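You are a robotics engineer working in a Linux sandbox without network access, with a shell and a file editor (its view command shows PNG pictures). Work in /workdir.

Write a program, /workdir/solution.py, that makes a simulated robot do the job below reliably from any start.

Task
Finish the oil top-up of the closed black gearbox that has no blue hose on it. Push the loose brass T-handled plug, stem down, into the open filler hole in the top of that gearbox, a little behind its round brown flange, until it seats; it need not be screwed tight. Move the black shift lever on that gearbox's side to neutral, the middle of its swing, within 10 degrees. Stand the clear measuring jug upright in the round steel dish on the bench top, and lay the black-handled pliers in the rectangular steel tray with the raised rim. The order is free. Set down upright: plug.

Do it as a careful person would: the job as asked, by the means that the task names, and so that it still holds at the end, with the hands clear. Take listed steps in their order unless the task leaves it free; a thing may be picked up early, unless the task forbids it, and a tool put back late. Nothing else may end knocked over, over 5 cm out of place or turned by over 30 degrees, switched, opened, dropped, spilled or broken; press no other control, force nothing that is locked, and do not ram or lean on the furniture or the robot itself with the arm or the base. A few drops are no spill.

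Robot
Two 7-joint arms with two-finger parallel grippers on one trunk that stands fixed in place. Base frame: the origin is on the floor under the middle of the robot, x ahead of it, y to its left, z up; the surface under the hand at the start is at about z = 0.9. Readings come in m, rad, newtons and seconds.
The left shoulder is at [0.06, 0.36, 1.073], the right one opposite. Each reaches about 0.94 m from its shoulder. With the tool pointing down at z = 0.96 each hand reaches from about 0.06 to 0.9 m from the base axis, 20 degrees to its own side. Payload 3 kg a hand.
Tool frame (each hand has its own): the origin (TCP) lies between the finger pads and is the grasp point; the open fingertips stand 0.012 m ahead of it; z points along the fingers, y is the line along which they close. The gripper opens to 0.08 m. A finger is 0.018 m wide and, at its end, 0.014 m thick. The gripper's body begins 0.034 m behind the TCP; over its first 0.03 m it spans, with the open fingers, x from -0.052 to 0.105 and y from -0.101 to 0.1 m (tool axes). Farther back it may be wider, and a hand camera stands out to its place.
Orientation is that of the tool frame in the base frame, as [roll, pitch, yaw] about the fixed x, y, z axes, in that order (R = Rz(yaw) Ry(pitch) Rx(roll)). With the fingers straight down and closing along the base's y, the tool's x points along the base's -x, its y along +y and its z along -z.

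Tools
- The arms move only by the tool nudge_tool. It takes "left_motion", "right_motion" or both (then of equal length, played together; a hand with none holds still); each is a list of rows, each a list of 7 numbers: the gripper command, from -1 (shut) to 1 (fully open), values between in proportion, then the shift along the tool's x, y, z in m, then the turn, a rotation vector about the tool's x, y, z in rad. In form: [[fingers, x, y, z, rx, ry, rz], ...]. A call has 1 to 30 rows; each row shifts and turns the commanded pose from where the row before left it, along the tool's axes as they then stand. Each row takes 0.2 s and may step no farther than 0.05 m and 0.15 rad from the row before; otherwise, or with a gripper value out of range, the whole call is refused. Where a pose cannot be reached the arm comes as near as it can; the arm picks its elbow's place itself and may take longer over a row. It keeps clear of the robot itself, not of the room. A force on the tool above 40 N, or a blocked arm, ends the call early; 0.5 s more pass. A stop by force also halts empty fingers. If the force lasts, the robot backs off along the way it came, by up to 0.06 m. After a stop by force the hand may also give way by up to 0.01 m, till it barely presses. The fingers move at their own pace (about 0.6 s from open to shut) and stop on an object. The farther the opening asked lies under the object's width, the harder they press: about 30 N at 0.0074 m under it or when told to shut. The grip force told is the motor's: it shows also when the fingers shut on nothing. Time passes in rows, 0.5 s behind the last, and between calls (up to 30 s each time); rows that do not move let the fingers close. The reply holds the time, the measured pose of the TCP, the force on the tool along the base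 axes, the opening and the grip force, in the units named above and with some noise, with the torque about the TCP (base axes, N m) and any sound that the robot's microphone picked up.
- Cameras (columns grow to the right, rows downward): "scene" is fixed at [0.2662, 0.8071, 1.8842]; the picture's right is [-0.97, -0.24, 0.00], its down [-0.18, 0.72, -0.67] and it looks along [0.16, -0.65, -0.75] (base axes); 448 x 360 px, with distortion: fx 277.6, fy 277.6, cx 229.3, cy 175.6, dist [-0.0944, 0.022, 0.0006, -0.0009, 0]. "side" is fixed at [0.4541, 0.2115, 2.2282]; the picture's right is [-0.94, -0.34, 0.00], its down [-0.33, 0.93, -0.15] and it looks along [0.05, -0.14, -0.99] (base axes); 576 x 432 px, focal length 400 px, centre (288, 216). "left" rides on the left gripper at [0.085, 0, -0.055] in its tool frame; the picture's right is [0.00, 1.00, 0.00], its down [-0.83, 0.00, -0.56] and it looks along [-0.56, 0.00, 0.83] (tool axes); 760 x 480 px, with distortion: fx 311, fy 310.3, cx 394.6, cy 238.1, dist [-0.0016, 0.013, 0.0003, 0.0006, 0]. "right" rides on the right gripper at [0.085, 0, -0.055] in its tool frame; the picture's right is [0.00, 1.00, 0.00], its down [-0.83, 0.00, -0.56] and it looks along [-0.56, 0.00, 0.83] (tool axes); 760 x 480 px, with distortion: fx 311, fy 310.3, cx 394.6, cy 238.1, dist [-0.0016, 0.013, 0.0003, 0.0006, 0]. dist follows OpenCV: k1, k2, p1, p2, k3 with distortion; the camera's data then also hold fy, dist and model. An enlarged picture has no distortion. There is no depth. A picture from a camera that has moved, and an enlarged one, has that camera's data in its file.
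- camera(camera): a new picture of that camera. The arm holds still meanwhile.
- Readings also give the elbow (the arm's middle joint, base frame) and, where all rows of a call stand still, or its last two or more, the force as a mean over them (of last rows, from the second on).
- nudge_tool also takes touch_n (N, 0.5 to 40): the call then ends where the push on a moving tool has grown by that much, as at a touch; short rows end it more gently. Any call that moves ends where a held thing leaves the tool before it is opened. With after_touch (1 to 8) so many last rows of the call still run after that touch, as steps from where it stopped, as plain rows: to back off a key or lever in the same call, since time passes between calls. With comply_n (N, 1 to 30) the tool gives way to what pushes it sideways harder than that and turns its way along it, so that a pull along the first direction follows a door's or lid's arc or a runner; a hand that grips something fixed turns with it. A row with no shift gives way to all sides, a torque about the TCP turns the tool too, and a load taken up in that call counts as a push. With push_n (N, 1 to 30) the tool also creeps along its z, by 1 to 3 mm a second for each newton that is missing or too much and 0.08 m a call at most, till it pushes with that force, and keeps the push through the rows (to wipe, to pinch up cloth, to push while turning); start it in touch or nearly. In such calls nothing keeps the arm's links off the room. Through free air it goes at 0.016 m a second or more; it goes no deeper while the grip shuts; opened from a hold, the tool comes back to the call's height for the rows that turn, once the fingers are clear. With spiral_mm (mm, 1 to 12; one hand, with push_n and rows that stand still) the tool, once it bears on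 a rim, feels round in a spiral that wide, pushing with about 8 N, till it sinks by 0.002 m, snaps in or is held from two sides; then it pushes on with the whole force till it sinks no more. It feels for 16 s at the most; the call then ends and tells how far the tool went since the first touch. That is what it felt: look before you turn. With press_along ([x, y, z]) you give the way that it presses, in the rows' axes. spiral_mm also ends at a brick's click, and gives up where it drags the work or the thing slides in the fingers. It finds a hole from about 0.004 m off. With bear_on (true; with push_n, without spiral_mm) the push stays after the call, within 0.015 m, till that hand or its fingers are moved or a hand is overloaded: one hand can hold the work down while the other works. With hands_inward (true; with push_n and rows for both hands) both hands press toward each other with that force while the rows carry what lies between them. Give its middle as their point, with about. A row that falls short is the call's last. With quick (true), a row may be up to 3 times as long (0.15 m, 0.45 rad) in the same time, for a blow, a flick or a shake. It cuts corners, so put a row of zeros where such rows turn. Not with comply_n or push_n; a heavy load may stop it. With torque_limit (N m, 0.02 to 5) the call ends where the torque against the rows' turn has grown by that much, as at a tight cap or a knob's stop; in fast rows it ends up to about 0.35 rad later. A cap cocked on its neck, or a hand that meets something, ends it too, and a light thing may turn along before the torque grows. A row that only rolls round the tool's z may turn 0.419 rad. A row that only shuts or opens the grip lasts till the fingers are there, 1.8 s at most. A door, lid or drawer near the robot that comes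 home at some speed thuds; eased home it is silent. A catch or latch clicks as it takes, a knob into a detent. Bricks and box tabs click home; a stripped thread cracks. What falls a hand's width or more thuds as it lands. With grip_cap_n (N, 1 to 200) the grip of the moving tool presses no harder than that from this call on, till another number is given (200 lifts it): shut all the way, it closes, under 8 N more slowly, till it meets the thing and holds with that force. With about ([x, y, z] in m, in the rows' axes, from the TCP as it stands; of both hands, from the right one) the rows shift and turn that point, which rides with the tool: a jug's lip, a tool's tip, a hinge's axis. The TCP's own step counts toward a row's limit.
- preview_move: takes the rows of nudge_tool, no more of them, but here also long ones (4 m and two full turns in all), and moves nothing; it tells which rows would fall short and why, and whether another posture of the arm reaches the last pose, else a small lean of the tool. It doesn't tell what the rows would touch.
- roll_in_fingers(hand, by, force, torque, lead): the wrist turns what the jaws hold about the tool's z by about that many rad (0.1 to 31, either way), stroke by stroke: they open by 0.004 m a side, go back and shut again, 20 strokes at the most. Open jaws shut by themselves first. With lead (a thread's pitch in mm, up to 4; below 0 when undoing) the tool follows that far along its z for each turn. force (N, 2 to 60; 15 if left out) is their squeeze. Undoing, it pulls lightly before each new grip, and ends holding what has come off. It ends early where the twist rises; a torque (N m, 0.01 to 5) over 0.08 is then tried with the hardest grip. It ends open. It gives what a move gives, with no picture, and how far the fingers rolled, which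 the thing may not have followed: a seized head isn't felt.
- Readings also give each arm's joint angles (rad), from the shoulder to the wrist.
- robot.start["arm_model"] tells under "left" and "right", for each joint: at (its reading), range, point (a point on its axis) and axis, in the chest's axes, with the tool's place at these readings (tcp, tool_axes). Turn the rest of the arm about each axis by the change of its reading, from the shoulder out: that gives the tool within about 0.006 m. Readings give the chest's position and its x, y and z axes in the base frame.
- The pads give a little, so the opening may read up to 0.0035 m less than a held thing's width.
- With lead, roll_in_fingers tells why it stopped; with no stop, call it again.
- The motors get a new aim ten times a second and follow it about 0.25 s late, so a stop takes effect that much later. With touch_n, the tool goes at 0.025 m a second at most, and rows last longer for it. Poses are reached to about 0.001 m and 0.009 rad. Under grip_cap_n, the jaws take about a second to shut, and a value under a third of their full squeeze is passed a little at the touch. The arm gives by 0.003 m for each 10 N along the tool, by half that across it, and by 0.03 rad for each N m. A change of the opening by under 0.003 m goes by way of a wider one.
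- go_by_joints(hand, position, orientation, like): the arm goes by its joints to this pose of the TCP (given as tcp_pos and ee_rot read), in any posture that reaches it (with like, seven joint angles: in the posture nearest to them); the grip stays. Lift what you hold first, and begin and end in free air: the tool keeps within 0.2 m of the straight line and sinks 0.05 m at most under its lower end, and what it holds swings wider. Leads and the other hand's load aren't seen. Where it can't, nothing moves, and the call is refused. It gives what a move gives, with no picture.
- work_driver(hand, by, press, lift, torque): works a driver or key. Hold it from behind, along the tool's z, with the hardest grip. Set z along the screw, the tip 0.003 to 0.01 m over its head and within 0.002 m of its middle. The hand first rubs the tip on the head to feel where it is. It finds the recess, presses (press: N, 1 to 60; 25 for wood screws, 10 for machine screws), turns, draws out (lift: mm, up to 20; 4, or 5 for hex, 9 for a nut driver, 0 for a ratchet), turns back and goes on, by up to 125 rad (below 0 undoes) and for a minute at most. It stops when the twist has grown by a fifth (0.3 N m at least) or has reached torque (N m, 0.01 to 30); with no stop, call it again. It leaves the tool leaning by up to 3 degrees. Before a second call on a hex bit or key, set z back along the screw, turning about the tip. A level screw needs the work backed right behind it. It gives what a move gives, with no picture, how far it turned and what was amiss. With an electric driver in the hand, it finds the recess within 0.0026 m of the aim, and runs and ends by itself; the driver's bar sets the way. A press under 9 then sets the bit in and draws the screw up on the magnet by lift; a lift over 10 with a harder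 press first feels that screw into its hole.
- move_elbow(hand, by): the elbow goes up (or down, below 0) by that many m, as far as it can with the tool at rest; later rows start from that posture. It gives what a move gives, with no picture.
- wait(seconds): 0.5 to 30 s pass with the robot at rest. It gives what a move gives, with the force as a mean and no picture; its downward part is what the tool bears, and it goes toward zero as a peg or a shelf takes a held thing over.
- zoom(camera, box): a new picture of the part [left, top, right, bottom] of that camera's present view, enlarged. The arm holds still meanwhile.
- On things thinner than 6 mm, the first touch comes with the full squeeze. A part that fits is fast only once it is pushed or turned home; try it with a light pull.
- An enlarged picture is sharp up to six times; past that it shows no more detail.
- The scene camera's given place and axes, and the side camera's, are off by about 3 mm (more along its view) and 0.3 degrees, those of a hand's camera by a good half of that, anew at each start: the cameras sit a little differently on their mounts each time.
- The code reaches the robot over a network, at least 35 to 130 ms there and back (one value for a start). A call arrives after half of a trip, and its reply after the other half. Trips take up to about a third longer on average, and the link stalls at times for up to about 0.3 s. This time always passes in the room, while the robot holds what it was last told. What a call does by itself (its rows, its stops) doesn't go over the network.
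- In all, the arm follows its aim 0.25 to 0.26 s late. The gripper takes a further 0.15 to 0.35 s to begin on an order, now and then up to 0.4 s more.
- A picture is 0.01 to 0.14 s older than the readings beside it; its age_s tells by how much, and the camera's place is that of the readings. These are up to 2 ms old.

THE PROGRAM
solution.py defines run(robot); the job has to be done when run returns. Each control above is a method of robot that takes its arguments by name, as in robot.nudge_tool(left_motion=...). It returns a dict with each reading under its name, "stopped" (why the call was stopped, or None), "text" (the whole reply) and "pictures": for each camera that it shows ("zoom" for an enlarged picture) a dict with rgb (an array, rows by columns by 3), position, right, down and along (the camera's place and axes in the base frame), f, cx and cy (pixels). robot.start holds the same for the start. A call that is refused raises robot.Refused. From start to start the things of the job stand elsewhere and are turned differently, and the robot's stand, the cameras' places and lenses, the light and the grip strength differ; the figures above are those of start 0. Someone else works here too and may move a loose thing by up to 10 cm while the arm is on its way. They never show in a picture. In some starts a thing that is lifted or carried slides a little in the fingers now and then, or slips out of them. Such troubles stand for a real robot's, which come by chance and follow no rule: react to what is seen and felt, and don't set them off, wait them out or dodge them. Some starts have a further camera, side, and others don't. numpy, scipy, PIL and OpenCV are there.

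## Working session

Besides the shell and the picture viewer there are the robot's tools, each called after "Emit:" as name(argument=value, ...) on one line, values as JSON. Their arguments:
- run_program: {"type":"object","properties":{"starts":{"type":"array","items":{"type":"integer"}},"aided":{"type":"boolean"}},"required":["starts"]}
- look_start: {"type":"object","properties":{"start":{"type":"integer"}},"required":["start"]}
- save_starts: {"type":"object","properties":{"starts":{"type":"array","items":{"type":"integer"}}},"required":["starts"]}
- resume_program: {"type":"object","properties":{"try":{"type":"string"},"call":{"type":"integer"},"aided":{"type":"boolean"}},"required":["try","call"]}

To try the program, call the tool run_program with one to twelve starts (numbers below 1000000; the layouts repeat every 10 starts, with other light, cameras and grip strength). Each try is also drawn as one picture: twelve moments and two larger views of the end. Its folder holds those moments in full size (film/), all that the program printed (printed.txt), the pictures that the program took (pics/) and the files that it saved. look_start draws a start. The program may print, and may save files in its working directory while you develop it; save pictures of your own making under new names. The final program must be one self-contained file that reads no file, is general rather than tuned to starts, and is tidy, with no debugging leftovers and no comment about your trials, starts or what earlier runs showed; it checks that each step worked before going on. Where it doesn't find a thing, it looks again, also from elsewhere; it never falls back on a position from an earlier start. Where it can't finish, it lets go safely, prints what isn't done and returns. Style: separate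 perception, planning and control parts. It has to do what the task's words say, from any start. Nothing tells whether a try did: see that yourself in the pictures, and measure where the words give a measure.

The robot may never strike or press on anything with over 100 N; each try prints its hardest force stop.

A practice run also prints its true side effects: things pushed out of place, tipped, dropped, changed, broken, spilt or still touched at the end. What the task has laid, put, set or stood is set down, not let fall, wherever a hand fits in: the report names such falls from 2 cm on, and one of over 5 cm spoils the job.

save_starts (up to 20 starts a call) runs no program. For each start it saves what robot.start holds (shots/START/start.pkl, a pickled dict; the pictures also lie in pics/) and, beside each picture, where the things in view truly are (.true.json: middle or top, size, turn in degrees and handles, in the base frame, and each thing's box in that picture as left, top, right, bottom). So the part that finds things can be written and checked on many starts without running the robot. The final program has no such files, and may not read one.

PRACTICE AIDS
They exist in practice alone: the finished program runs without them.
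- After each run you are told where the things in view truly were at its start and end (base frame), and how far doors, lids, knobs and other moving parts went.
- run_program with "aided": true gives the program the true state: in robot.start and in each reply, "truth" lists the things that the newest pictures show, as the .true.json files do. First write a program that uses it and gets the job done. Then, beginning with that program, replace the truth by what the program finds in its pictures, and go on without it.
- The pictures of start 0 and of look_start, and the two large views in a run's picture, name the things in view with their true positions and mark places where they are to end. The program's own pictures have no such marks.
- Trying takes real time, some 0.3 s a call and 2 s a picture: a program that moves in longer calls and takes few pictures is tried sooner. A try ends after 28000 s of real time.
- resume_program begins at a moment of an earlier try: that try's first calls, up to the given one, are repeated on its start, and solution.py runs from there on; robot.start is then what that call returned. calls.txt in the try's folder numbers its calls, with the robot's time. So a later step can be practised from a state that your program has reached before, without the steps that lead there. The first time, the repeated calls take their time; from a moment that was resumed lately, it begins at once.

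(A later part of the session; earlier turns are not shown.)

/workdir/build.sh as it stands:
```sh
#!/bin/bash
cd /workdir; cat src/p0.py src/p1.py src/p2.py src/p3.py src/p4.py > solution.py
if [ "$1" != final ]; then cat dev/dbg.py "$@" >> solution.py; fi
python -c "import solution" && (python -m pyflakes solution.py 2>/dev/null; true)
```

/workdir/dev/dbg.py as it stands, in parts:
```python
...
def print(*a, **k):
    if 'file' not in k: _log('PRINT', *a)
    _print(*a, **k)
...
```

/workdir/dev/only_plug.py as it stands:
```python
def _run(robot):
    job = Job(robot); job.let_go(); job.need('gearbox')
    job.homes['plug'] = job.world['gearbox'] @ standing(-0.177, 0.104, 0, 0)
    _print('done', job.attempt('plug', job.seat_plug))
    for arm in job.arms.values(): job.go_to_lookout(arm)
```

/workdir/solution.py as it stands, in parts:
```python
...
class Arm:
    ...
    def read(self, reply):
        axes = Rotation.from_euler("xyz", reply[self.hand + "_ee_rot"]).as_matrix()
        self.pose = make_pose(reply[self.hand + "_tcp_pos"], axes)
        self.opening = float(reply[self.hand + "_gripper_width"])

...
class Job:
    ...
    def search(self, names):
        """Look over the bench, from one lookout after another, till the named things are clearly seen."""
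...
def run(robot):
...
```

```bash
cd /workdir && python - <<'E'
import glob,re,numpy as np
R=[]
for f in sorted(glob.glob('runs/0[2-6]*/log.txt')):
    for l in open(f):
        m=re.search(r"held (same|SLID).*\[([^\]]*)\] -> \[([^\]]*)\] true tilt (\S+)",l)
        if m:
            a,b=(np.array(m[k].split(),float) for k in(2,3)); R.append((f[5:-8],m[1],*(b-a),m[4]))
D=np.array([r[2:5] for r in R]); print(len(R),'z change pct',np.percentile(D[:,2],[1,10,50,90,99]).round(1))
print([ (r[0],r[1],round(r[2],1),round(r[4],1),r[5]) for r in R if abs(r[4])>3.5 or r[1]=='SLID'])
n=0;s=0;k=0
for d in sorted(glob.glob('runs/0[2-5]*_start*')):
    src=open(d+'/solution.py').read()
    if 'DROP' in src or '_C = dict' in src or '\ndef _run(' in src or src.count('\ndef run(')>2 or 'def seat_plug' not in src: continue
    t=open(d+'/printed.txt').read(); c=len(re.findall(r"plug: (the plug slipped|stopped.*left the tool)",t)); n+=1; s+=c>0; k+=c
    if c or 'Not done' in t: print(d[5:],c,[x for x in t.split('\n') if 'Not done' in x])
print(n,s,k)
E
```

```text
38 z change pct [-2.3 -1.4 -0.8  0.5  1.4]
[]
020_start42 1 []
022_start61 1 []
022_start64 1 []
023_start75 2 []
023_start76 1 ['Not done: the jug does not stand in the dish']
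023_start78 1 []
024_start109 1 []
030_start111 0 ['Not done: the pliers do not lie in the tray']
030_start116 1 []
030_start118 2 []
030_start119 1 ['Not done: the jug does not stand in the dish']
038_start120 1 []
038_start125 2 []
038_start126 0 ['Not done: the jug does not stand in the dish']
039_start134 1 []
039_start136 1 []
039_start137 0 ['Not done: the jug does not stand in the dish']
046_start147 0 ['Not done: the jug does not stand in the dish']
046_start157 1 []
046_start167 2 ['Not done: the jug does not stand in the dish']
057_start175 1 []
057_start177 2 ['Not done: the plug is not seated in the filler hole']
057_start178 2 []
92 19 25
```

```bash
cd /workdir && ./build.sh final && cp solution.py dev/final_064.py && rm -rf src_064 && cp -r src src_064 && grep -c "_log\|truth" solution.py; ls runs | sed 's/.*start//' | sort -n | uniq | tail -8
```

```text
0
174
175
176
177
178
179
187
197
```

Emit:
run_program(starts=[200,201,202,203,204,205,206,207,208,209,210,211])

```text
start 200: the program ran to its end; ended at 186 s after 135 calls; force stops 0; side effects: none; picture: runs/064_start200/film.png
truly, at the start (base frame, m): oil filler plug middle [0.44, 0.15, 0.918], turned -90.0 degrees; bolted gearbox middle [0.686, 0.03, 1.065], turned 90.0 degrees; bolted shift lever middle [0.615, -0.067, 1.171], turned to 31.9 degrees (shut -32.0, open 32.0); measuring jug middle [0.402, -0.18, 0.972], turned -129.0 degrees; parts dish top [0.611, -0.368, 0.914], turned -177.0 degrees; circlip pliers middle [0.571, 0.369, 0.905], turned -90.0 degrees; drying tray top [0.4, 0.416, 0.901], turned 95.0 degrees; bolted output coupling middle [0.52, 0.01, 1.112], turned to 0.0 degrees (shut 0.0, open 360.0); bolt shank middle [0.7, 0.207, 1.149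], slid to 0.0 (shut 0.0, open 0.042); outer mounting bolt middle [0.7, 0.233, 1.149], turned to 0.0 degrees (shut 0.0, open 9474.0); bolt shank middle [0.7, -0.12, 1.148], slid to 0.0 (shut 0.0, open 0.063); inner mounting bolt middle [0.7, -0.157, 1.148], turned to 0.0 degrees (shut 0.0, open 14283.0)
truly, at the end (base frame, m): oil filler plug middle [0.617, 0.046, 1.208], turned -90.0 degrees; bolted gearbox middle [0.686, 0.03, 1.065], turned 90.0 degrees; bolted shift lever middle [0.611, -0.067, 1.172], turned to 0.0 degrees (shut -32.0, open 32.0); measuring jug middle [0.596, -0.378, 0.986], turned -140.0 degrees; parts dish top [0.611, -0.368, 0.914], turned -177.0 degrees; circlip pliers middle [0.412, 0.417, 0.909], turned -79.0 degrees; drying tray top [0.4, 0.416, 0.901], turned 95.0 degrees; outer mounting bolt middle [0.7, 0.233, 1.149], turned to 0.0 degrees (shut 0.0, open 9474.0); gauge needle middle [0.68, -0.56, 1.032], turned to 26.9 degrees (shut 0.0, open 270.0); bolt shank middle [0.7, 0.207, 1.149], slid to 0.0 (shut 0.0, open 0.042); steel tongs middle [0.416, -0.486, 0.908], turned -90.0 degrees; pliers handle middle [0.379, 0.43, 0.91], turned to -0.0 degrees (shut 0.0, open 14.0); drying tray middle [0.4, 0.416, 0.909], turned 95.0 degrees; heater dial middle [0.505, -0.618, 0.936], turned to 0.0 degrees (shut 0.0, open 90.0)
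truly, parts that move: bolted shift lever turns from -32 (shut) to 32 (open) degrees: 31.9 at the start, 0 to 31.9 on the way, 0 at the end; bolted output coupling turns from 0 (shut) to 360 (open) degrees: 0 at the start, 0 to 0 on the way, 0 at the end; bolt shank slides from 0 (shut) to 42 (open) mm: 0 at the start, 0 to 0 on the way, 0 at the end; outer mounting bolt turns from 0 (shut) to 9474 (open) degrees: 0 at the start, 0 to 0 on the way, 0 at the end; bolt shank slides from 0 (shut) to 63 (open) mm: 0 at the start, 0 to 0 on the way, 0 at the end; inner mounting bolt turns from 0 (shut) to 14283 (open) degrees: 0 at the start, 0 to 0 on the way, 0 at the end; pliers handle turns from 0 (shut) to 14 (open) degrees: -0 at the start, -0 to 0.4 on the way, -0 at the end; bolted input shaft turns from 0 (shut) to 360 (open) degrees: 0 at the start, 0 to 0 on the way, 0 at the end

start 201: the program ran to its end; ended at 190 s after 141 calls; force stops 0; side effects: none; picture: runs/064_start201/film.png
truly, at the start (base frame, m): oil filler plug middle [0.39, 0.1, 0.918], turned -90.0 degrees; bolted gearbox middle [0.636, -0.02, 1.065], turned 90.0 degrees; bolted shift lever middle [0.565, -0.118, 1.171], turned to 31.9 degrees (shut -32.0, open 32.0); measuring jug middle [0.27, -0.122, 0.972], turned -90.0 degrees; parts dish top [0.62, -0.314, 0.914], turned -57.0 degrees; circlip pliers middle [0.522, 0.319, 0.905], turned -90.0 degrees; drying tray top [0.336, 0.28, 0.901], turned 15.0 degrees; bolt shank middle [0.65, -0.17, 1.148], slid to 0.0 (shut 0.0, open 0.063); inner mounting bolt middle [0.65, -0.207, 1.148], turned to 0.0 degrees (shut 0.0, open 14283.0); bolted output coupling middle [0.47, -0.04, 1.112], turned to 0.0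 degrees (shut 0.0, open 360.0); outer mounting bolt middle [0.65, 0.183, 1.149], turned to 0.0 degrees (shut 0.0, open 9474.0); bolt shank middle [0.65, 0.157, 1.149], slid to 0.0 (shut 0.0, open 0.042); clutch spring middle [0.812, 0.247, 1.189], turned -82.0 degrees; clutch spring middle [0.8, 0.337, 1.195], turned -82.0 degrees
truly, at the end (base frame, m): oil filler plug middle [0.567, -0.004, 1.208], turned -89.0 degrees; bolted gearbox middle [0.636, -0.02, 1.065], turned 90.0 degrees; bolted shift lever middle [0.561, -0.118, 1.172], turned to -0.0 degrees (shut -32.0, open 32.0); measuring jug middle [0.611, -0.321, 0.986], turned -134.0 degrees; parts dish top [0.62, -0.314, 0.914], turned -57.0 degrees; circlip pliers middle [0.338, 0.27, 0.909], turned -159.0 degrees; drying tray top [0.336, 0.28, 0.901], turned 15.0 degrees; inner mounting bolt middle [0.65, -0.207, 1.148], turned to 0.0 degrees (shut 0.0, open 14283.0); gauge needle middle [0.63, -0.61, 1.032], turned to 26.9 degrees (shut 0.0, open 270.0); outer mounting bolt middle [0.65, 0.183, 1.149], turned to 0.0 degrees (shut 0.0, open 9474.0); bolt shank middle [0.65, -0.17, 1.148], slid to 0.0 (shut 0.0, open 0.063); clutch spring middle [0.796, 0.363, 1.174], turned -82.0 degrees; bolt shank middle [0.65, 0.157, 1.149], slid to 0.0 (shut 0.0, open 0.042); clutch spring middle [0.794, 0.376, 1.15], turned -82.0 degrees; hosed input shaft middle [0.782, 0.568, 1.13], turned to -0.0 degrees (shut 0.0, open 360.0); steel tongs middle [0.365, -0.536, 0.908], turned -90.0 degrees
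truly, parts that move: bolted shift lever turns from -32 (shut) to 32 (open) degrees: 31.9 at the start, -0.4 to 31.9 on the way, -0 at the end; bolt shank slides from 0 (shut) to 63 (open) mm: 0 at the start, 0 to 0 on the way, 0 at the end; inner mounting bolt turns from 0 (shut) to 14283 (open) degrees: 0 at the start, 0 to 0 on the way, 0 at the end; bolted output coupling turns from 0 (shut) to 360 (open) degrees: 0 at the start, 0 to 0 on the way, 0 at the end; outer mounting bolt turns from 0 (shut) to 9474 (open) degrees: 0 at the start, 0 to 0 on the way, 0 at the end; bolt shank slides from 0 (shut) to 42 (open) mm: 0 at the start, 0 to 0 on the way, 0 at the end; bolted input shaft turns from 0 (shut) to 360 (open) degrees: 0 at the start, 0 to 0 on the way, 0 at the end; hosed input shaft turns from 0 (shut) to 360 (open) degrees: -0 at the start, -0 to -0 on the way, -0 at the end

start 202: the program ran to its end; ended at 192 s after 132 calls; force stops 0; side effects: none; picture: runs/064_start202/film.png
truly, at the start (base frame, m): oil filler plug middle [0.44, 0.2, 0.918], turned -90.0 degrees; bolted gearbox middle [0.686, 0.08, 1.065], turned 90.0 degrees; bolted shift lever middle [0.615, -0.018, 1.171], turned to 31.9 degrees (shut -32.0, open 32.0); measuring jug middle [0.35, -0.194, 0.972], turned -8.0 degrees; parts dish top [0.672, -0.245, 0.914], turned 101.0 degrees; circlip pliers middle [0.572, 0.419, 0.905], turned -90.0 degrees; drying tray top [0.373, 0.48, 0.901], turned -7.0 degrees; inner mounting bolt middle [0.7, -0.107, 1.148], turned to 0.0 degrees (shut 0.0, open 14283.0); bolt shank middle [0.7, -0.07, 1.148], slid to 0.0 (shut 0.0, open 0.063); bolted output coupling middle [0.52, 0.06, 1.112], turned to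 0.0 degrees (shut 0.0, open 360.0)
truly, at the end (base frame, m): oil filler plug middle [0.617, 0.096, 1.208], turned -89.0 degrees; bolted gearbox middle [0.686, 0.08, 1.065], turned 90.0 degrees; bolted shift lever middle [0.611, -0.018, 1.172], turned to -0.0 degrees (shut -32.0, open 32.0); measuring jug middle [0.667, -0.246, 0.986], turned -141.0 degrees; parts dish top [0.672, -0.245, 0.914], turned 101.0 degrees; circlip pliers middle [0.373, 0.496, 0.909], turned 0.0 degrees; drying tray top [0.373, 0.48, 0.901], turned -7.0 degrees; outer mounting bolt middle [0.7, 0.283, 1.149], turned to 0.0 degrees (shut 0.0, open 9474.0); bolt shank middle [0.7, 0.256, 1.149], slid to 0.0 (shut 0.0, open 0.042); gauge needle middle [0.68, -0.51, 1.032], turned to 26.9 degrees (shut 0.0, open 270.0); heater dial middle [0.505, -0.568, 0.936], turned to 0.0 degrees (shut 0.0, open 90.0); steel tongs middle [0.415, -0.436, 0.908], turned -90.0 degrees; pliers handle middle [0.354, 0.466, 0.91], turned to -0.0 degrees (shut 0.0, open 14.0); drying tray middle [0.373, 0.48, 0.909], turned -7.0 degrees
truly, parts that move: bolted shift lever turns from -32 (shut) to 32 (open) degrees: 31.9 at the start, -0.1 to 31.9 on the way, -0 at the end; inner mounting bolt turns from 0 (shut) to 14283 (open) degrees: 0 at the start, 0 to 0 on the way, 0 at the end; bolt shank slides from 0 (shut) to 63 (open) mm: 0 at the start, 0 to 0 on the way, 0 at the end; bolted output coupling turns from 0 (shut) to 360 (open) degrees: 0 at the start, 0 to 0 on the way, 0 at the end; outer mounting bolt turns from 0 (shut) to 9474 (open) degrees: 0 at the start, 0 to 0 on the way, 0 at the end; bolt shank slides from 0 (shut) to 42 (open) mm: 0 at the start, 0 to 0 on the way, 0 at the end;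 pliers handle turns from 0 (shut) to 14 (open) degrees: -0 at the start, -0 to 0.1 on the way, -0 at the end; bolted input shaft turns from 0 (shut) to 360 (open) degrees: 0 at the start, 0 to 0 on the way, 0 at the end

start 203: the program ran to its end; ended at 192 s after 129 calls; force stops 0; side effects: none; picture: runs/064_start203/film.png
truly, at the start (base frame, m): oil filler plug middle [0.44, 0.0, 0.918], turned -90.0 degrees; bolted gearbox middle [0.686, -0.12, 1.065], turned 90.0 degrees; bolted shift lever middle [0.615, -0.218, 1.171], turned to 31.9 degrees (shut -32.0, open 32.0); measuring jug middle [0.372, -0.318, 0.972], turned 71.0 degrees; parts dish top [0.623, -0.459, 0.914], turned -153.0 degrees; circlip pliers middle [0.572, 0.219, 0.905], turned -90.0 degrees; drying tray top [0.42, 0.194, 0.901], turned -83.0 degrees; inner mounting bolt middle [0.7, -0.307, 1.148], turned to 0.0 degrees (shut 0.0, open 14283.0); bolt shank middle [0.7, -0.27, 1.148], slid to 0.0 (shut 0.0, open 0.063); bolted output coupling middle [0.52, -0.14, 1.112], turned to 0.0 degrees (shut 0.0, open 360.0)
truly, at the end (base frame, m): oil filler plug middle [0.617, -0.104, 1.208], turned -89.0 degrees; bolted gearbox middle [0.686, -0.12, 1.065], turned 90.0 degrees; bolted shift lever middle [0.611, -0.218, 1.172], turned to -0.0 degrees (shut -32.0, open 32.0); measuring jug middle [0.614, -0.451, 0.986], turned 135.0 degrees; parts dish top [0.623, -0.459, 0.914], turned -153.0 degrees; circlip pliers middle [0.436, 0.198, 0.909], turned -76.0 degrees; drying tray top [0.42, 0.194, 0.901], turned -83.0 degrees; inner mounting bolt middle [0.7, -0.307, 1.148], turned to 0.0 degrees (shut 0.0, open 14283.0); bolt shank middle [0.7, -0.27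, 1.148], slid to 0.0 (shut 0.0, open 0.063); bolted output coupling middle [0.52, -0.14, 1.112], turned to 0.0 degrees (shut 0.0, open 360.0)
truly, parts that move: bolted shift lever turns from -32 (shut) to 32 (open) degrees: 31.9 at the start, -0.2 to 31.9 on the way, -0 at the end; inner mounting bolt turns from 0 (shut) to 14283 (open) degrees: 0 at the start, 0 to 0 on the way, 0 at the end; bolt shank slides from 0 (shut) to 63 (open) mm: 0 at the start, 0 to 0 on the way, 0 at the end; bolted output coupling turns from 0 (shut) to 360 (open) degrees: 0 at the start, 0 to 0 on the way, 0 at the end; bolted input shaft turns from 0 (shut) to 360 (open) degrees: 0 at the start, 0 to 0 on the way, 0 at the end; bolt shank slides from 0 (shut) to 42 (open) mm: 0 at the start, 0 to 0 on the way, 0 at the end; outer mounting bolt turns from 0 (shut) to 9474 (open) degrees: 0 at the start, 0 to 0 on the way, 0 at the end; spanners drawer slides from 0 (shut) to 400 (open) mm: 0 at the start, 0 to 0 on the way, 0 at the end

start 204: the program ran to its end; ended at 227 s after 153 calls; force stops 0; side effects: none; picture: runs/064_start204/film.png
truly, at the start (base frame, m): oil filler plug middle [0.39, 0.15, 0.918], turned -90.0 degrees; bolted gearbox middle [0.636, 0.03, 1.065], turned 90.0 degrees; bolted shift lever middle [0.565, -0.068, 1.171], turned to 31.9 degrees (shut -32.0, open 32.0); measuring jug middle [0.291, -0.18, 0.972], turned -3.0 degrees; parts dish top [0.549, -0.299, 0.914], turned 85.0 degrees; circlip pliers middle [0.522, 0.369, 0.905], turned -90.0 degrees; drying tray top [0.347, 0.283, 0.901], turned -176.0 degrees; inner mounting bolt middle [0.65, -0.157, 1.148], turned to 0.0 degrees (shut 0.0, open 14283.0);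 bolt shank middle [0.65, -0.12, 1.148], slid to 0.0 (shut 0.0, open 0.063); bolted output coupling middle [0.47, 0.01, 1.112], turned to 0.0 degrees (shut 0.0, open 360.0); bolt shank middle [0.65, 0.207, 1.149], slid to 0.0 (shut 0.0, open 0.042); outer mounting bolt middle [0.65, 0.233, 1.149], turned to 0.0 degrees (shut 0.0, open 9474.0)
truly, at the end (base frame, m): oil filler plug middle [0.567, 0.046, 1.208], turned -88.0 degrees; bolted gearbox middle [0.636, 0.03, 1.065], turned 90.0 degrees; bolted shift lever middle [0.561, -0.068, 1.172], turned to -0.0 degrees (shut -32.0, open 32.0); measuring jug middle [0.539, -0.285, 0.986], turned 142.0 degrees; parts dish top [0.549, -0.299, 0.914], turned 85.0 degrees; circlip pliers middle [0.348, 0.267, 0.909], turned -169.0 degrees; drying tray top [0.347, 0.283, 0.901], turned -176.0 degrees; outer mounting bolt middle [0.65, 0.233, 1.149], turned to 0.0 degrees (shut 0.0, open 9474.0); gauge needle middle [0.63, -0.56, 1.032], turned to 26.9 degrees (shut 0.0, open 270.0); bolt shank middle [0.65, 0.207, 1.149], slid to 0.0 (shut 0.0, open 0.042); clutch spring middle [0.796, 0.413, 1.174], turned -82.0 degrees; clutch spring middle [0.794, 0.426, 1.15], turned -82.0 degrees; inner mounting bolt middle [0.65, -0.157, 1.148], turned to 0.0 degrees (shut 0.0, open 14283.0); steel tongs middle [0.365, -0.486, 0.908], turned -90.0 degrees; heater dial middle [0.455, -0.618, 0.936], turned to 0.0 degrees (shut 0.0, open 90.0); clutch spring middle [0.794, 0.427, 1.092], turned -82.0 degrees
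truly, parts that move: bolted shift lever turns from -32 (shut) to 32 (open) degrees: 31.9 at the start, -0 to 31.9 on the way, -0 at the end; inner mounting bolt turns from 0 (shut) to 14283 (open) degrees: 0 at the start, 0 to 0 on the way, 0 at the end; bolt shank slides from 0 (shut) to 63 (open) mm: 0 at the start, 0 to 0 on the way, 0 at the end; bolted output coupling turns from 0 (shut) to 360 (open) degrees: 0 at the start, 0 to 0 on the way, 0 at the end; bolt shank slides from 0 (shut) to 42 (open) mm: 0 at the start, 0 to 0 on the way, 0 at the end; outer mounting bolt turns from 0 (shut) to 9474 (open) degrees: 0 at the start, 0 to 0 on the way, 0 at the end; pliers handle turns from 0 (shut) to 14 (open) degrees: -0 at the start, -0 to 0.2 on the way, -0 at the end; bolted input shaft turns from 0 (shut) to 360 (open) degrees: 0 at the start, 0 to 0 on the way, 0 at the end
jug: the jug slid down in the fingers or met something

start 205: the program ran to its end; ended at 363 s after 237 calls; force stops 0; side effects: none; picture: runs/064_start205/film.png
truly, at the start (base frame, m): oil filler plug middle [0.44, 0.2, 0.918], turned -90.0 degrees; bolted gearbox middle [0.686, 0.08, 1.065], turned 90.0 degrees; bolted shift lever middle [0.615, -0.018, 1.171], turned to 31.9 degrees (shut -32.0, open 32.0); measuring jug middle [0.44, -0.122, 0.972], turned 98.0 degrees; parts dish top [0.665, -0.194, 0.914], turned -163.0 degrees; circlip pliers middle [0.572, 0.419, 0.905], turned -90.0 degrees; drying tray top [0.41, 0.505, 0.901], turned 96.0 degrees; bolted output coupling middle [0.52, 0.06, 1.112], turned to 0.0 degrees (shut 0.0, open 360.0); bolt shank middle [0.7, 0.256, 1.149], slid to 0.0 (shut 0.0, open 0.042); outer mounting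 bolt middle [0.7, 0.283, 1.149], turned to 0.0 degrees (shut 0.0, open 9474.0); inner mounting bolt middle [0.7, -0.107, 1.148], turned to 0.0 degrees (shut 0.0, open 14283.0); bolt shank middle [0.7, -0.07, 1.148], slid to 0.0 (shut 0.0, open 0.063)
truly, at the end (base frame, m): oil filler plug middle [0.617, 0.096, 1.208], turned 1.0 degrees; bolted gearbox middle [0.686, 0.08, 1.065], turned 90.0 degrees; bolted shift lever middle [0.611, -0.018, 1.172], turned to 0.0 degrees (shut -32.0, open 32.0); measuring jug middle [0.652, -0.185, 0.986], turned 141.0 degrees; parts dish top [0.665, -0.194, 0.914], turned -163.0 degrees; circlip pliers middle [0.426, 0.511, 0.909], turned -77.0 degrees; drying tray top [0.41, 0.505, 0.901], turned 96.0 degrees; outer mounting bolt middle [0.7, 0.283, 1.149], turned to 0.0 degrees (shut 0.0, open 9474.0); bolt shank middle [0.7, 0.256, 1.149], slid to 0.0 (shut 0.0, open 0.042); gauge needle middle [0.68, -0.51, 1.032], turned to 26.9 degrees (shut 0.0, open 270.0); heater dial middle [0.505, -0.568, 0.936], turned to 0.0 degrees (shut 0.0, open 90.0); steel tongs middle [0.415, -0.436, 0.908], turned -90.0 degrees; pliers handle middle [0.393, 0.522, 0.91], turned to -0.0 degrees (shut 0.0, open 14.0); drying tray middle [0.41, 0.505, 0.909], turned 96.0 degrees
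truly, parts that move: bolted shift lever turns from -32 (shut) to 32 (open) degrees: 31.9 at the start, 0 to 31.9 on the way, 0 at the end; bolted output coupling turns from 0 (shut) to 360 (open) degrees: 0 at the start, 0 to 0 on the way, 0 at the end; bolt shank slides from 0 (shut) to 42 (open) mm: 0 at the start, 0 to 0 on the way, 0 at the end; outer mounting bolt turns from 0 (shut) to 9474 (open) degrees: 0 at the start, 0 to 0 on the way, 0 at the end; inner mounting bolt turns from 0 (shut) to 14283 (open) degrees: 0 at the start, 0 to 0 on the way, 0 at the end; bolt shank slides from 0 (shut) to 63 (open) mm: 0 at the start, 0 to 0 on the way, 0 at the end; pliers handle turns from 0 (shut) to 14 (open) degrees: -0 at the start, -0 to 0.4 on the way, -0 at the end; bolted input shaft turns from 0 (shut) to 360 (open) degrees: 0 at the start, 0 to 0 on the way, 0 at the end
plug: stopped in row 5 (left hand): the held thing left the tool; the commanded pose is now the measured one
plug: stopped in row 14 (left hand): the held thing left the tool; the commanded pose is now the measured one
plug: stopped in row 2 (left hand): the held thing left the tool; the commanded pose is now the measured one

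start 206: the program ran to its end; ended at 188 s after 141 calls; force stops 0; side effects: none; picture: runs/064_start206/film.png
truly, at the start (base frame, m): oil filler plug middle [0.39, 0.15, 0.918], turned -90.0 degrees; bolted gearbox middle [0.636, 0.03, 1.065], turned 90.0 degrees; bolted shift lever middle [0.565, -0.067, 1.171], turned to 31.9 degrees (shut -32.0, open 32.0); measuring jug middle [0.338, -0.207, 0.972], turned -91.0 degrees; parts dish top [0.53, -0.348, 0.914], turned 157.0 degrees; circlip pliers middle [0.521, 0.369, 0.905], turned -90.0 degrees; drying tray top [0.345, 0.454, 0.901], turned 89.0 degrees; bolted output coupling middle [0.47, 0.01, 1.112], turned to 0.0 degrees (shut 0.0, open 360.0); bolt shank middle [0.65, -0.12, 1.148], slid to 0.0 (shut 0.0, open 0.063); inner mounting bolt middle [0.65, -0.157, 1.148], turned to 0.0 degrees (shut 0.0, open 14283.0); bolt shank middle [0.65, 0.207, 1.149], slid to 0.0 (shut 0.0, open 0.042); outer mounting bolt middle [0.65, 0.233, 1.149], turned to 0.0 degrees (shut 0.0, open 9474.0)
truly, at the end (base frame, m): oil filler plug middle [0.567, 0.046, 1.208], turned -88.0 degrees; bolted gearbox middle [0.636, 0.03, 1.065], turned 90.0 degrees; bolted shift lever middle [0.561, -0.067, 1.172], turned to -0.0 degrees (shut -32.0, open 32.0); measuring jug middle [0.518, -0.354, 0.986], turned -131.0 degrees; parts dish top [0.53, -0.348, 0.914], turned 157.0 degrees; circlip pliers middle [0.389, 0.458, 0.909], turned -85.0 degrees; drying tray top [0.345, 0.454, 0.901], turned 89.0 degrees; outer mounting bolt middle [0.65, 0.233, 1.149], turned to 0.0 degrees (shut 0.0, open 9474.0); gauge needle middle [0.63, -0.56, 1.032], turned to 26.9 degrees (shut 0.0, open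 270.0); bolt shank middle [0.65, 0.207, 1.149], slid to 0.0 (shut 0.0, open 0.042); clutch spring middle [0.796, 0.413, 1.174], turned -82.0 degrees; clutch spring middle [0.794, 0.426, 1.15], turned -82.0 degrees; inner mounting bolt middle [0.65, -0.157, 1.148], turned to 0.0 degrees (shut 0.0, open 14283.0); heater dial middle [0.455, -0.618, 0.936], turned to 0.0 degrees (shut 0.0, open 90.0); steel tongs middle [0.366, -0.486, 0.908], turned -90.0 degrees; pliers handle middle [0.358, 0.474, 0.91], turned to -0.0 degrees (shut 0.0, open 14.0)
truly, parts that move: bolted shift lever turns from -32 (shut) to 32 (open) degrees: 31.9 at the start, -0.3 to 31.9 on the way, -0 at the end; bolted output coupling turns from 0 (shut) to 360 (open) degrees: 0 at the start, 0 to 0 on the way, 0 at the end; bolt shank slides from 0 (shut) to 63 (open) mm: 0 at the start, 0 to 0 on the way, 0 at the end; inner mounting bolt turns from 0 (shut) to 14283 (open) degrees: 0 at the start, 0 to 0 on the way, 0 at the end; bolt shank slides from 0 (shut) to 42 (open) mm: 0 at the start, 0 to 0 on the way, 0 at the end; outer mounting bolt turns from 0 (shut) to 9474 (open) degrees: 0 at the start, 0 to 0 on the way, 0 at the end; pliers handle turns from 0 (shut) to 14 (open) degrees: -0 at the start, -0 to -0 on the way, -0 at the end; hosed input shaft turns from 0 (shut) to 360 (open) degrees: -0 at the start, -0 to -0 on the way, -0 at the end

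start 207: the program ran to its end; ended at 189 s after 130 calls; force stops 0; side effects: none; picture: runs/064_start207/film.png
truly, at the start (base frame, m): oil filler plug middle [0.44, 0.0, 0.918], turned -90.0 degrees; bolted gearbox middle [0.686, -0.12, 1.065], turned 90.0 degrees; bolted shift lever middle [0.615, -0.218, 1.171], turned to 31.9 degrees (shut -32.0, open 32.0); measuring jug middle [0.444, -0.181, 0.972], turned -77.0 degrees; parts dish top [0.651, -0.411, 0.914], turned 127.0 degrees; circlip pliers middle [0.572, 0.219, 0.905], turned -90.0 degrees; drying tray top [0.383, 0.43, 0.901], turned 116.0 degrees; inner mounting bolt middle [0.7, -0.307, 1.148], turned to 0.0 degrees (shut 0.0, open 14283.0); bolt shank middle [0.7, -0.27, 1.148], slid to 0.0 (shut 0.0, open 0.063); bolted output coupling middle [0.52, -0.14, 1.112], turned to 0.0 degrees (shut 0.0, open 360.0)
truly, at the end (base frame, m): oil filler plug middle [0.617, -0.104, 1.208], turned -89.0 degrees; bolted gearbox middle [0.686, -0.12, 1.065], turned 90.0 degrees; bolted shift lever middle [0.611, -0.218, 1.172], turned to 0.0 degrees (shut -32.0, open 32.0); measuring jug middle [0.636, -0.424, 0.986], turned -141.0 degrees; parts dish top [0.651, -0.411, 0.914], turned 127.0 degrees; circlip pliers middle [0.397, 0.439, 0.909], turned -58.0 degrees; drying tray top [0.383, 0.43, 0.901], turned 116.0 degrees; inner mounting bolt middle [0.7, -0.307, 1.148], turned to 0.0 degrees (shut 0.0, open 14283.0); bolt shank middle [0.7, -0.27, 1.148], slid to 0.0 (shut 0.0, open 0.063); bolted output coupling middle [0.52, -0.14, 1.112], turned to 0.0 degrees (shut 0.0, open 360.0); pliers handle middle [0.362, 0.439, 0.91], turned to -0.0 degrees (shut 0.0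, open 14.0); drying tray middle [0.383, 0.43, 0.909], turned 116.0 degrees
truly, parts that move: bolted shift lever turns from -32 (shut) to 32 (open) degrees: 31.9 at the start, 0 to 31.9 on the way, 0 at the end; inner mounting bolt turns from 0 (shut) to 14283 (open) degrees: 0 at the start, 0 to 0 on the way, 0 at the end; bolt shank slides from 0 (shut) to 63 (open) mm: 0 at the start, 0 to 0 on the way, 0 at the end; bolted output coupling turns from 0 (shut) to 360 (open) degrees: 0 at the start, 0 to 0 on the way, 0 at the end; bolted input shaft turns from 0 (shut) to 360 (open) degrees: 0 at the start, 0 to 0 on the way, 0 at the end; bolt shank slides from 0 (shut) to 42 (open) mm: 0 at the start, 0 to 0 on the way, 0 at the end; outer mounting bolt turns from 0 (shut) to 9474 (open) degrees: 0 at the start, 0 to 0 on the way, 0 at the end; spanners drawer slides from 0 (shut) to 400 (open) mm: 0 at the start, 0 to 0 on the way, 0 at the end

start 208: the program ran to its end; ended at 183 s after 127 calls; force stops 0; side effects: none; picture: runs/064_start208/film.png
truly, at the start (base frame, m): oil filler plug middle [0.39, 0.2, 0.918], turned -90.0 degrees; bolted gearbox middle [0.636, 0.08, 1.065], turned 90.0 degrees; bolted shift lever middle [0.565, -0.017, 1.171], turned to 31.9 degrees (shut -32.0, open 32.0); measuring jug middle [0.318, -0.184, 0.972], turned 169.0 degrees; parts dish top [0.622, -0.226, 0.914], turned 16.0 degrees; circlip pliers middle [0.521, 0.419, 0.905], turned -90.0 degrees; drying tray top [0.318, 0.469, 0.901], turned 172.0 degrees; bolted output coupling middle [0.47, 0.06, 1.112], turned to 0.0 degrees (shut 0.0, open 360.0); inner mounting bolt middle [0.65, -0.107, 1.148], turned to 0.0 degrees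 (shut 0.0, open 14283.0); bolt shank middle [0.65, -0.07, 1.148], slid to 0.0 (shut 0.0, open 0.063)
truly, at the end (base frame, m): oil filler plug middle [0.567, 0.096, 1.208], turned -89.0 degrees; bolted gearbox middle [0.636, 0.08, 1.065], turned 90.0 degrees; bolted shift lever middle [0.561, -0.017, 1.172], turned to -0.0 degrees (shut -32.0, open 32.0); measuring jug middle [0.603, -0.225, 0.986], turned 170.0 degrees; parts dish top [0.622, -0.226, 0.914], turned 16.0 degrees; circlip pliers middle [0.318, 0.454, 0.909], turned 178.0 degrees; drying tray top [0.318, 0.469, 0.901], turned 172.0 degrees; outer mounting bolt middle [0.65, 0.283, 1.149], turned to 0.0 degrees (shut 0.0, open 9474.0); bolt shank middle [0.65, 0.257, 1.149], slid to 0.0 (shut 0.0, open 0.042); gauge needle middle [0.63, -0.51, 1.032], turned to 26.9 degrees (shut 0.0, open 270.0); clutch spring middle [0.796, 0.463, 1.174], turned -82.0 degrees; heater dial middle [0.455, -0.568, 0.936], turned to 0.0 degrees (shut 0.0, open 90.0); clutch spring middle [0.794, 0.476, 1.15], turned -82.0 degrees; steel tongs middle [0.366, -0.436, 0.908], turned -90.0 degrees; pliers handle middle [0.338, 0.483, 0.91], turned to -0.0 degrees (shut 0.0, open 14.0); drying tray middle [0.318, 0.469, 0.909], turned 172.0 degrees
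truly, parts that move: bolted shift lever turns from -32 (shut) to 32 (open) degrees: 31.9 at the start, -0.2 to 31.9 on the way, -0 at the end; bolted output coupling turns from 0 (shut) to 360 (open) degrees: 0 at the start, 0 to 0 on the way, 0 at the end; inner mounting bolt turns from 0 (shut) to 14283 (open) degrees: 0 at the start, 0 to 0 on the way, 0 at the end; bolt shank slides from 0 (shut) to 63 (open) mm: 0 at the start, 0 to 0 on the way, 0 at the end; outer mounting bolt turns from 0 (shut) to 9474 (open) degrees: 0 at the start, 0 to 0 on the way, 0 at the end; bolt shank slides from 0 (shut) to 42 (open) mm: 0 at the start, 0 to 0 on the way, 0 at the end; bolted input shaft turns from 0 (shut) to 360 (open) degrees: 0 at the start, 0 to 0 on the way, 0 at the end; pliers handle turns from 0 (shut) to 14 (open) degrees: -0 at the start, -0 to -0 on the way, -0 at the end

start 209: the program ran to its end; ended at 196 s after 137 calls; force stops 0; side effects: none; picture: runs/064_start209/film.png
truly, at the start (base frame, m): oil filler plug middle [0.44, 0.2, 0.918], turned -90.0 degrees; bolted gearbox middle [0.686, 0.08, 1.065], turned 90.0 degrees; bolted shift lever middle [0.615, -0.017, 1.171], turned to 31.9 degrees (shut -32.0, open 32.0); measuring jug middle [0.386, -0.092, 0.972], turned 137.0 degrees; parts dish top [0.6, -0.23, 0.914], turned -80.0 degrees; circlip pliers middle [0.571, 0.419, 0.905], turned -90.0 degrees; drying tray top [0.38, 0.454, 0.901], turned 28.0 degrees; bolted output coupling middle [0.52, 0.06, 1.112], turned to 0.0 degrees (shut 0.0, open 360.0); bolt shank middle [0.7, -0.07, 1.148], slid to 0.0 (shut 0.0, open 0.063); inner mounting bolt middle [0.7, -0.107, 1.148], turned to 0.0 degrees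 (shut 0.0, open 14283.0)
truly, at the end (base frame, m): oil filler plug middle [0.617, 0.096, 1.208], turned -88.0 degrees; bolted gearbox middle [0.686, 0.08, 1.065], turned 90.0 degrees; bolted shift lever middle [0.611, -0.017, 1.172], turned to 0.0 degrees (shut -32.0, open 32.0); measuring jug middle [0.589, -0.221, 0.986], turned 138.0 degrees; parts dish top [0.6, -0.23, 0.914], turned -80.0 degrees; circlip pliers middle [0.391, 0.441, 0.909], turned -145.0 degrees; drying tray top [0.38, 0.454, 0.901], turned 28.0 degrees; outer mounting bolt middle [0.7, 0.283, 1.149], turned to 0.0 degrees (shut 0.0, open 9474.0); bolt shank middle [0.7, 0.257, 1.149], slid to 0.0 (shut 0.0, open 0.042); gauge needle middle [0.68, -0.51, 1.032], turned to 26.9 degrees (shut 0.0, open 270.0); heater dial middle [0.505, -0.568, 0.936], turned to 0.0 degrees (shut 0.0, open 90.0); pliers handle middle [0.389, 0.476, 0.91], turned to -0.0 degrees (shut 0.0, open 14.0); steel tongs middle [0.416, -0.436, 0.908], turned -90.0 degrees; drying tray middle [0.38, 0.454, 0.909], turned 28.0 degrees
truly, parts that move: bolted shift lever turns from -32 (shut) to 32 (open) degrees: 31.9 at the start, 0 to 31.9 on the way, 0 at the end; bolted output coupling turns from 0 (shut) to 360 (open) degrees: 0 at the start, 0 to 0 on the way, -0 at the end; bolt shank slides from 0 (shut) to 63 (open) mm: 0 at the start, 0 to 0 on the way, 0 at the end; inner mounting bolt turns from 0 (shut) to 14283 (open) degrees: 0 at the start, 0 to 0 on the way, 0 at the end; bolt shank slides from 0 (shut) to 42 (open) mm: 0 at the start, 0 to 0 on the way, 0 at the end; outer mounting bolt turns from 0 (shut) to 9474 (open) degrees: 0 at the start, 0 to 0 on the way, 0 at the end; pliers handle turns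 from 0 (shut) to 14 (open) degrees: -0 at the start, -0 to -0 on the way, -0 at the end; bolted input shaft turns from 0 (shut) to 360 (open) degrees: 0 at the start, 0 to 0 on the way, -0 at the end

start 210: the program ran to its end; ended at 182 s after 131 calls; force stops 0; side effects: none; picture: runs/064_start210/film.png
truly, at the start (base frame, m): oil filler plug middle [0.44, 0.15, 0.918], turned -90.0 degrees; bolted gearbox middle [0.686, 0.03, 1.065], turned 90.0 degrees; bolted shift lever middle [0.615, -0.067, 1.171], turned to 31.9 degrees (shut -32.0, open 32.0); measuring jug middle [0.402, -0.18, 0.972], turned -129.0 degrees; parts dish top [0.611, -0.368, 0.914], turned -177.0 degrees; circlip pliers middle [0.571, 0.369, 0.905], turned -90.0 degrees; drying tray top [0.4, 0.416, 0.901], turned 95.0 degrees; bolted output coupling middle [0.52, 0.01, 1.112], turned to 0.0 degrees (shut 0.0, open 360.0); inner mounting bolt middle [0.7, -0.157, 1.148], turned to 0.0 degrees (shut 0.0, open 14283.0); bolt shank middle [0.7, -0.12, 1.148], slid to 0.0 (shut 0.0, open 0.063); bolt shank middle [0.7, 0.207, 1.149], slid to 0.0 (shut 0.0, open 0.042); outer mounting bolt middle [0.7, 0.233, 1.149], turned to 0.0 degrees (shut 0.0, open 9474.0)
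truly, at the end (base frame, m): oil filler plug middle [0.617, 0.046, 1.208], turned -89.0 degrees; bolted gearbox middle [0.686, 0.03, 1.065], turned 90.0 degrees; bolted shift lever middle [0.611, -0.067, 1.172], turned to 0.0 degrees (shut -32.0, open 32.0); measuring jug middle [0.607, -0.369, 0.986], turned -140.0 degrees; parts dish top [0.611, -0.368, 0.914], turned -177.0 degrees; circlip pliers middle [0.412, 0.42, 0.909], turned -78.0 degrees; drying tray top [0.4, 0.416, 0.901], turned 94.0 degrees; outer mounting bolt middle [0.7, 0.233, 1.149], turned to 0.0 degrees (shut 0.0, open 9474.0); gauge needle middle [0.68, -0.56, 1.032], turned to 26.9 degrees (shut 0.0, open 270.0); bolt shank middle [0.7, 0.207, 1.149], slid to 0.0 (shut 0.0, open 0.042); steel tongs middle [0.416, -0.486, 0.908], turned -90.0 degrees; pliers handle middle [0.379, 0.433, 0.91], turned to 0.0 degrees (shut 0.0, open 14.0); heater dial middle [0.505, -0.618, 0.936], turned to 0.0 degrees (shut 0.0, open 90.0); drying tray middle [0.4, 0.416, 0.909], turned 94.0 degrees
truly, parts that move: bolted shift lever turns from -32 (shut) to 32 (open) degrees: 31.9 at the start, 0 to 31.9 on the way, 0 at the end; bolted output coupling turns from 0 (shut) to 360 (open) degrees: 0 at the start, 0 to 0 on the way, 0 at the end; inner mounting bolt turns from 0 (shut) to 14283 (open) degrees: 0 at the start, 0 to 0 on the way, 0 at the end; bolt shank slides from 0 (shut) to 63 (open) mm: 0 at the start, 0 to 0 on the way, 0 at the end; bolt shank slides from 0 (shut) to 42 (open) mm: 0 at the start, 0 to 0 on the way, 0 at the end; outer mounting bolt turns from 0 (shut) to 9474 (open) degrees: 0 at the start, 0 to 0 on the way, 0 at the end; pliers handle turns from 0 (shut) to 14 (open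) degrees: -0 at the start, -0 to -0 on the way, 0 at the end; bolted input shaft turns from 0 (shut) to 360 (open) degrees: 0 at the start, 0 to 0 on the way, 0 at the end

start 211: the program ran to its end; ended at 297 s after 205 calls; force stops 0; side effects: none; picture: runs/064_start211/film.png
truly, at the start (base frame, m): oil filler plug middle [0.39, 0.1, 0.918], turned -90.0 degrees; bolted gearbox middle [0.636, -0.02, 1.065], turned 90.0 degrees; bolted shift lever middle [0.565, -0.117, 1.171], turned to 31.9 degrees (shut -32.0, open 32.0); measuring jug middle [0.27, -0.122, 0.972], turned -90.0 degrees; parts dish top [0.62, -0.314, 0.914], turned -57.0 degrees; circlip pliers middle [0.521, 0.319, 0.905], turned -90.0 degrees; drying tray top [0.336, 0.28, 0.901], turned 15.0 degrees; outer mounting bolt middle [0.65, 0.183, 1.149], turned to 0.0 degrees (shut 0.0, open 9474.0); bolt shank middle [0.65, 0.157, 1.149], slid to 0.0 (shut 0.0, open 0.042); bolted output coupling middle [0.47, -0.04, 1.112], turned to 0.0 degrees (shut 0.0, open 360.0); clutch spring middle [0.812, 0.247, 1.189], turned -82.0 degrees; clutch spring middle [0.799, 0.337, 1.195], turned -82.0 degrees; clutch spring middle [0.815, 0.225, 1.165], turned -82.0 degrees
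truly, at the end (base frame, m): oil filler plug middle [0.567, -0.004, 1.208], turned -89.0 degrees; bolted gearbox middle [0.636, -0.02, 1.065], turned 90.0 degrees; bolted shift lever middle [0.561, -0.117, 1.172], turned to 0.0 degrees (shut -32.0, open 32.0); measuring jug middle [0.609, -0.323, 0.986], turned -137.0 degrees; parts dish top [0.62, -0.314, 0.914], turned -56.0 degrees; circlip pliers middle [0.342, 0.268, 0.909], turned -159.0 degrees; drying tray top [0.336, 0.28, 0.901], turned 15.0 degrees; inner mounting bolt middle [0.65, -0.207, 1.148], turned to 0.0 degrees (shut 0.0, open 14283.0); gauge needle middle [0.63, -0.61, 1.032], turned to 26.9 degrees (shut 0.0, open 270.0); outer mounting bolt middle [0.65, 0.183, 1.149], turned to 0.0 degrees (shut 0.0, open 9474.0); bolt shank middle [0.65, -0.17, 1.148], slid to 0.0 (shut 0.0, open 0.063); clutch spring middle [0.796, 0.363, 1.174], turned -82.0 degrees; bolt shank middle [0.65, 0.157, 1.149], slid to 0.0 (shut 0.0, open 0.042); clutch spring middle [0.794, 0.376, 1.15], turned -82.0 degrees; hosed input shaft middle [0.782, 0.568, 1.13], turned to -0.0 degrees (shut 0.0, open 360.0); steel tongs middle [0.366, -0.536, 0.908], turned -90.0 degrees
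truly, parts that move: bolted shift lever turns from -32 (shut) to 32 (open) degrees: 31.9 at the start, -0.1 to 31.9 on the way, 0 at the end; outer mounting bolt turns from 0 (shut) to 9474 (open) degrees: 0 at the start, 0 to 0 on the way, 0 at the end; bolt shank slides from 0 (shut) to 42 (open) mm: 0 at the start, 0 to 0 on the way, 0 at the end; bolted output coupling turns from 0 (shut) to 360 (open) degrees: 0 at the start, 0 to 0 on the way, 0 at the end; inner mounting bolt turns from 0 (shut) to 14283 (open) degrees: 0 at the start, 0 to 0 on the way, 0 at the end; bolt shank slides from 0 (shut) to 63 (open) mm: 0 at the start, 0 to 0 on the way, 0 at the end; bolted input shaft turns from 0 (shut) to 360 (open) degrees: 0 at the start, 0 to 0 on the way, 0 at the end; hosed input shaft turns from 0 (shut) to 360 (open) degrees: -0 at the start, -0 to -0 on the way, -0 at the end
jug: the jug slid down in the fingers or met something
pliers: stopped in row 8 (left hand): the held thing left the tool; the commanded pose is now the measured one
```

```bash
cd /workdir && cmp solution.py dev/final_064.py && echo same && wc solution.py && python3 -c "import ast;ast.parse(open('solution.py').read())" && grep -n -i -E "truth|open\(|pickle|imwrite|debug|\.save" solution.py; ls runs | tail -15; ls runs/064_start205
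```

```text
same
 1571  9112 75894 solution.py
063_start6
063_start8
063_start9
064_start200
064_start201
064_start202
064_start203
064_start204
064_start205
064_start206
064_start207
064_start208
064_start209
064_start210
064_start211
calls.txt
film
film.png
pics
printed.txt
solution.py
```

View /workdir/runs/064_start205/film.png

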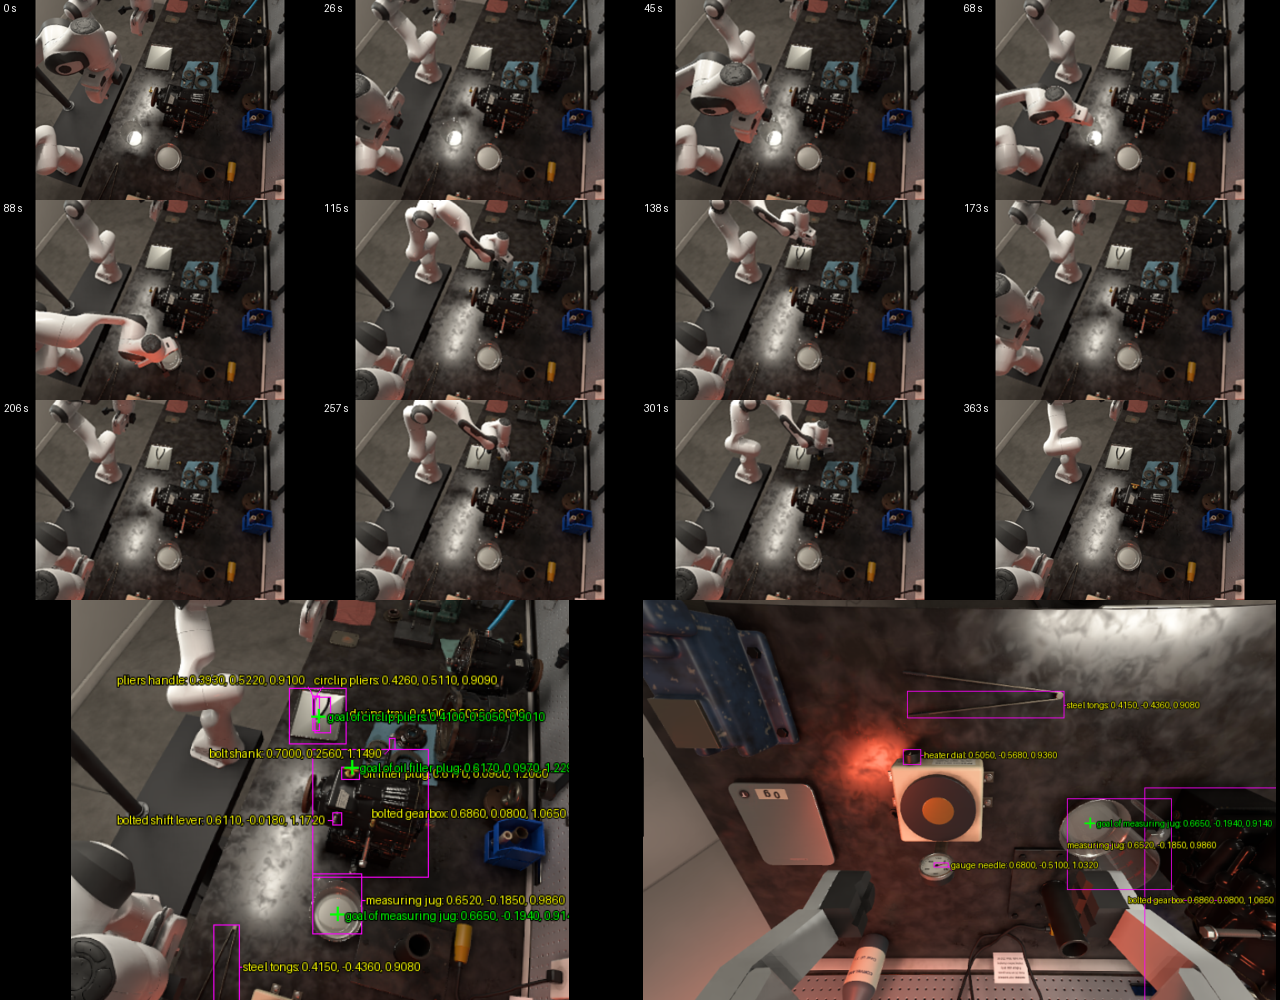

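```bash
cd /workdir && for s in 200 201 202 203 204 205 206 207 208 209 210 211; do echo "== $s: $(cmp -s runs/064_start$s/solution.py solution.py && echo same-file)"; cat runs/064_start$s/printed.txt | cut -c1-220; done
```

```text
== 200: same-file
== 201: same-file
== 202: same-file
== 203: same-file
== 204: same-file
jug: the jug slid down in the fingers or met something
== 205: same-file
plug: stopped in row 5 (left hand): the held thing left the tool; the commanded pose is now the measured one
plug: stopped in row 14 (left hand): the held thing left the tool; the commanded pose is now the measured one
plug: stopped in row 2 (left hand): the held thing left the tool; the commanded pose is now the measured one
== 206: same-file
== 207: same-file
== 208: same-file
== 209: same-file
== 210: same-file
== 211: same-file
jug: the jug slid down in the fingers or met something
pliers: stopped in row 8 (left hand): the held thing left the tool; the commanded pose is now the measured one
```

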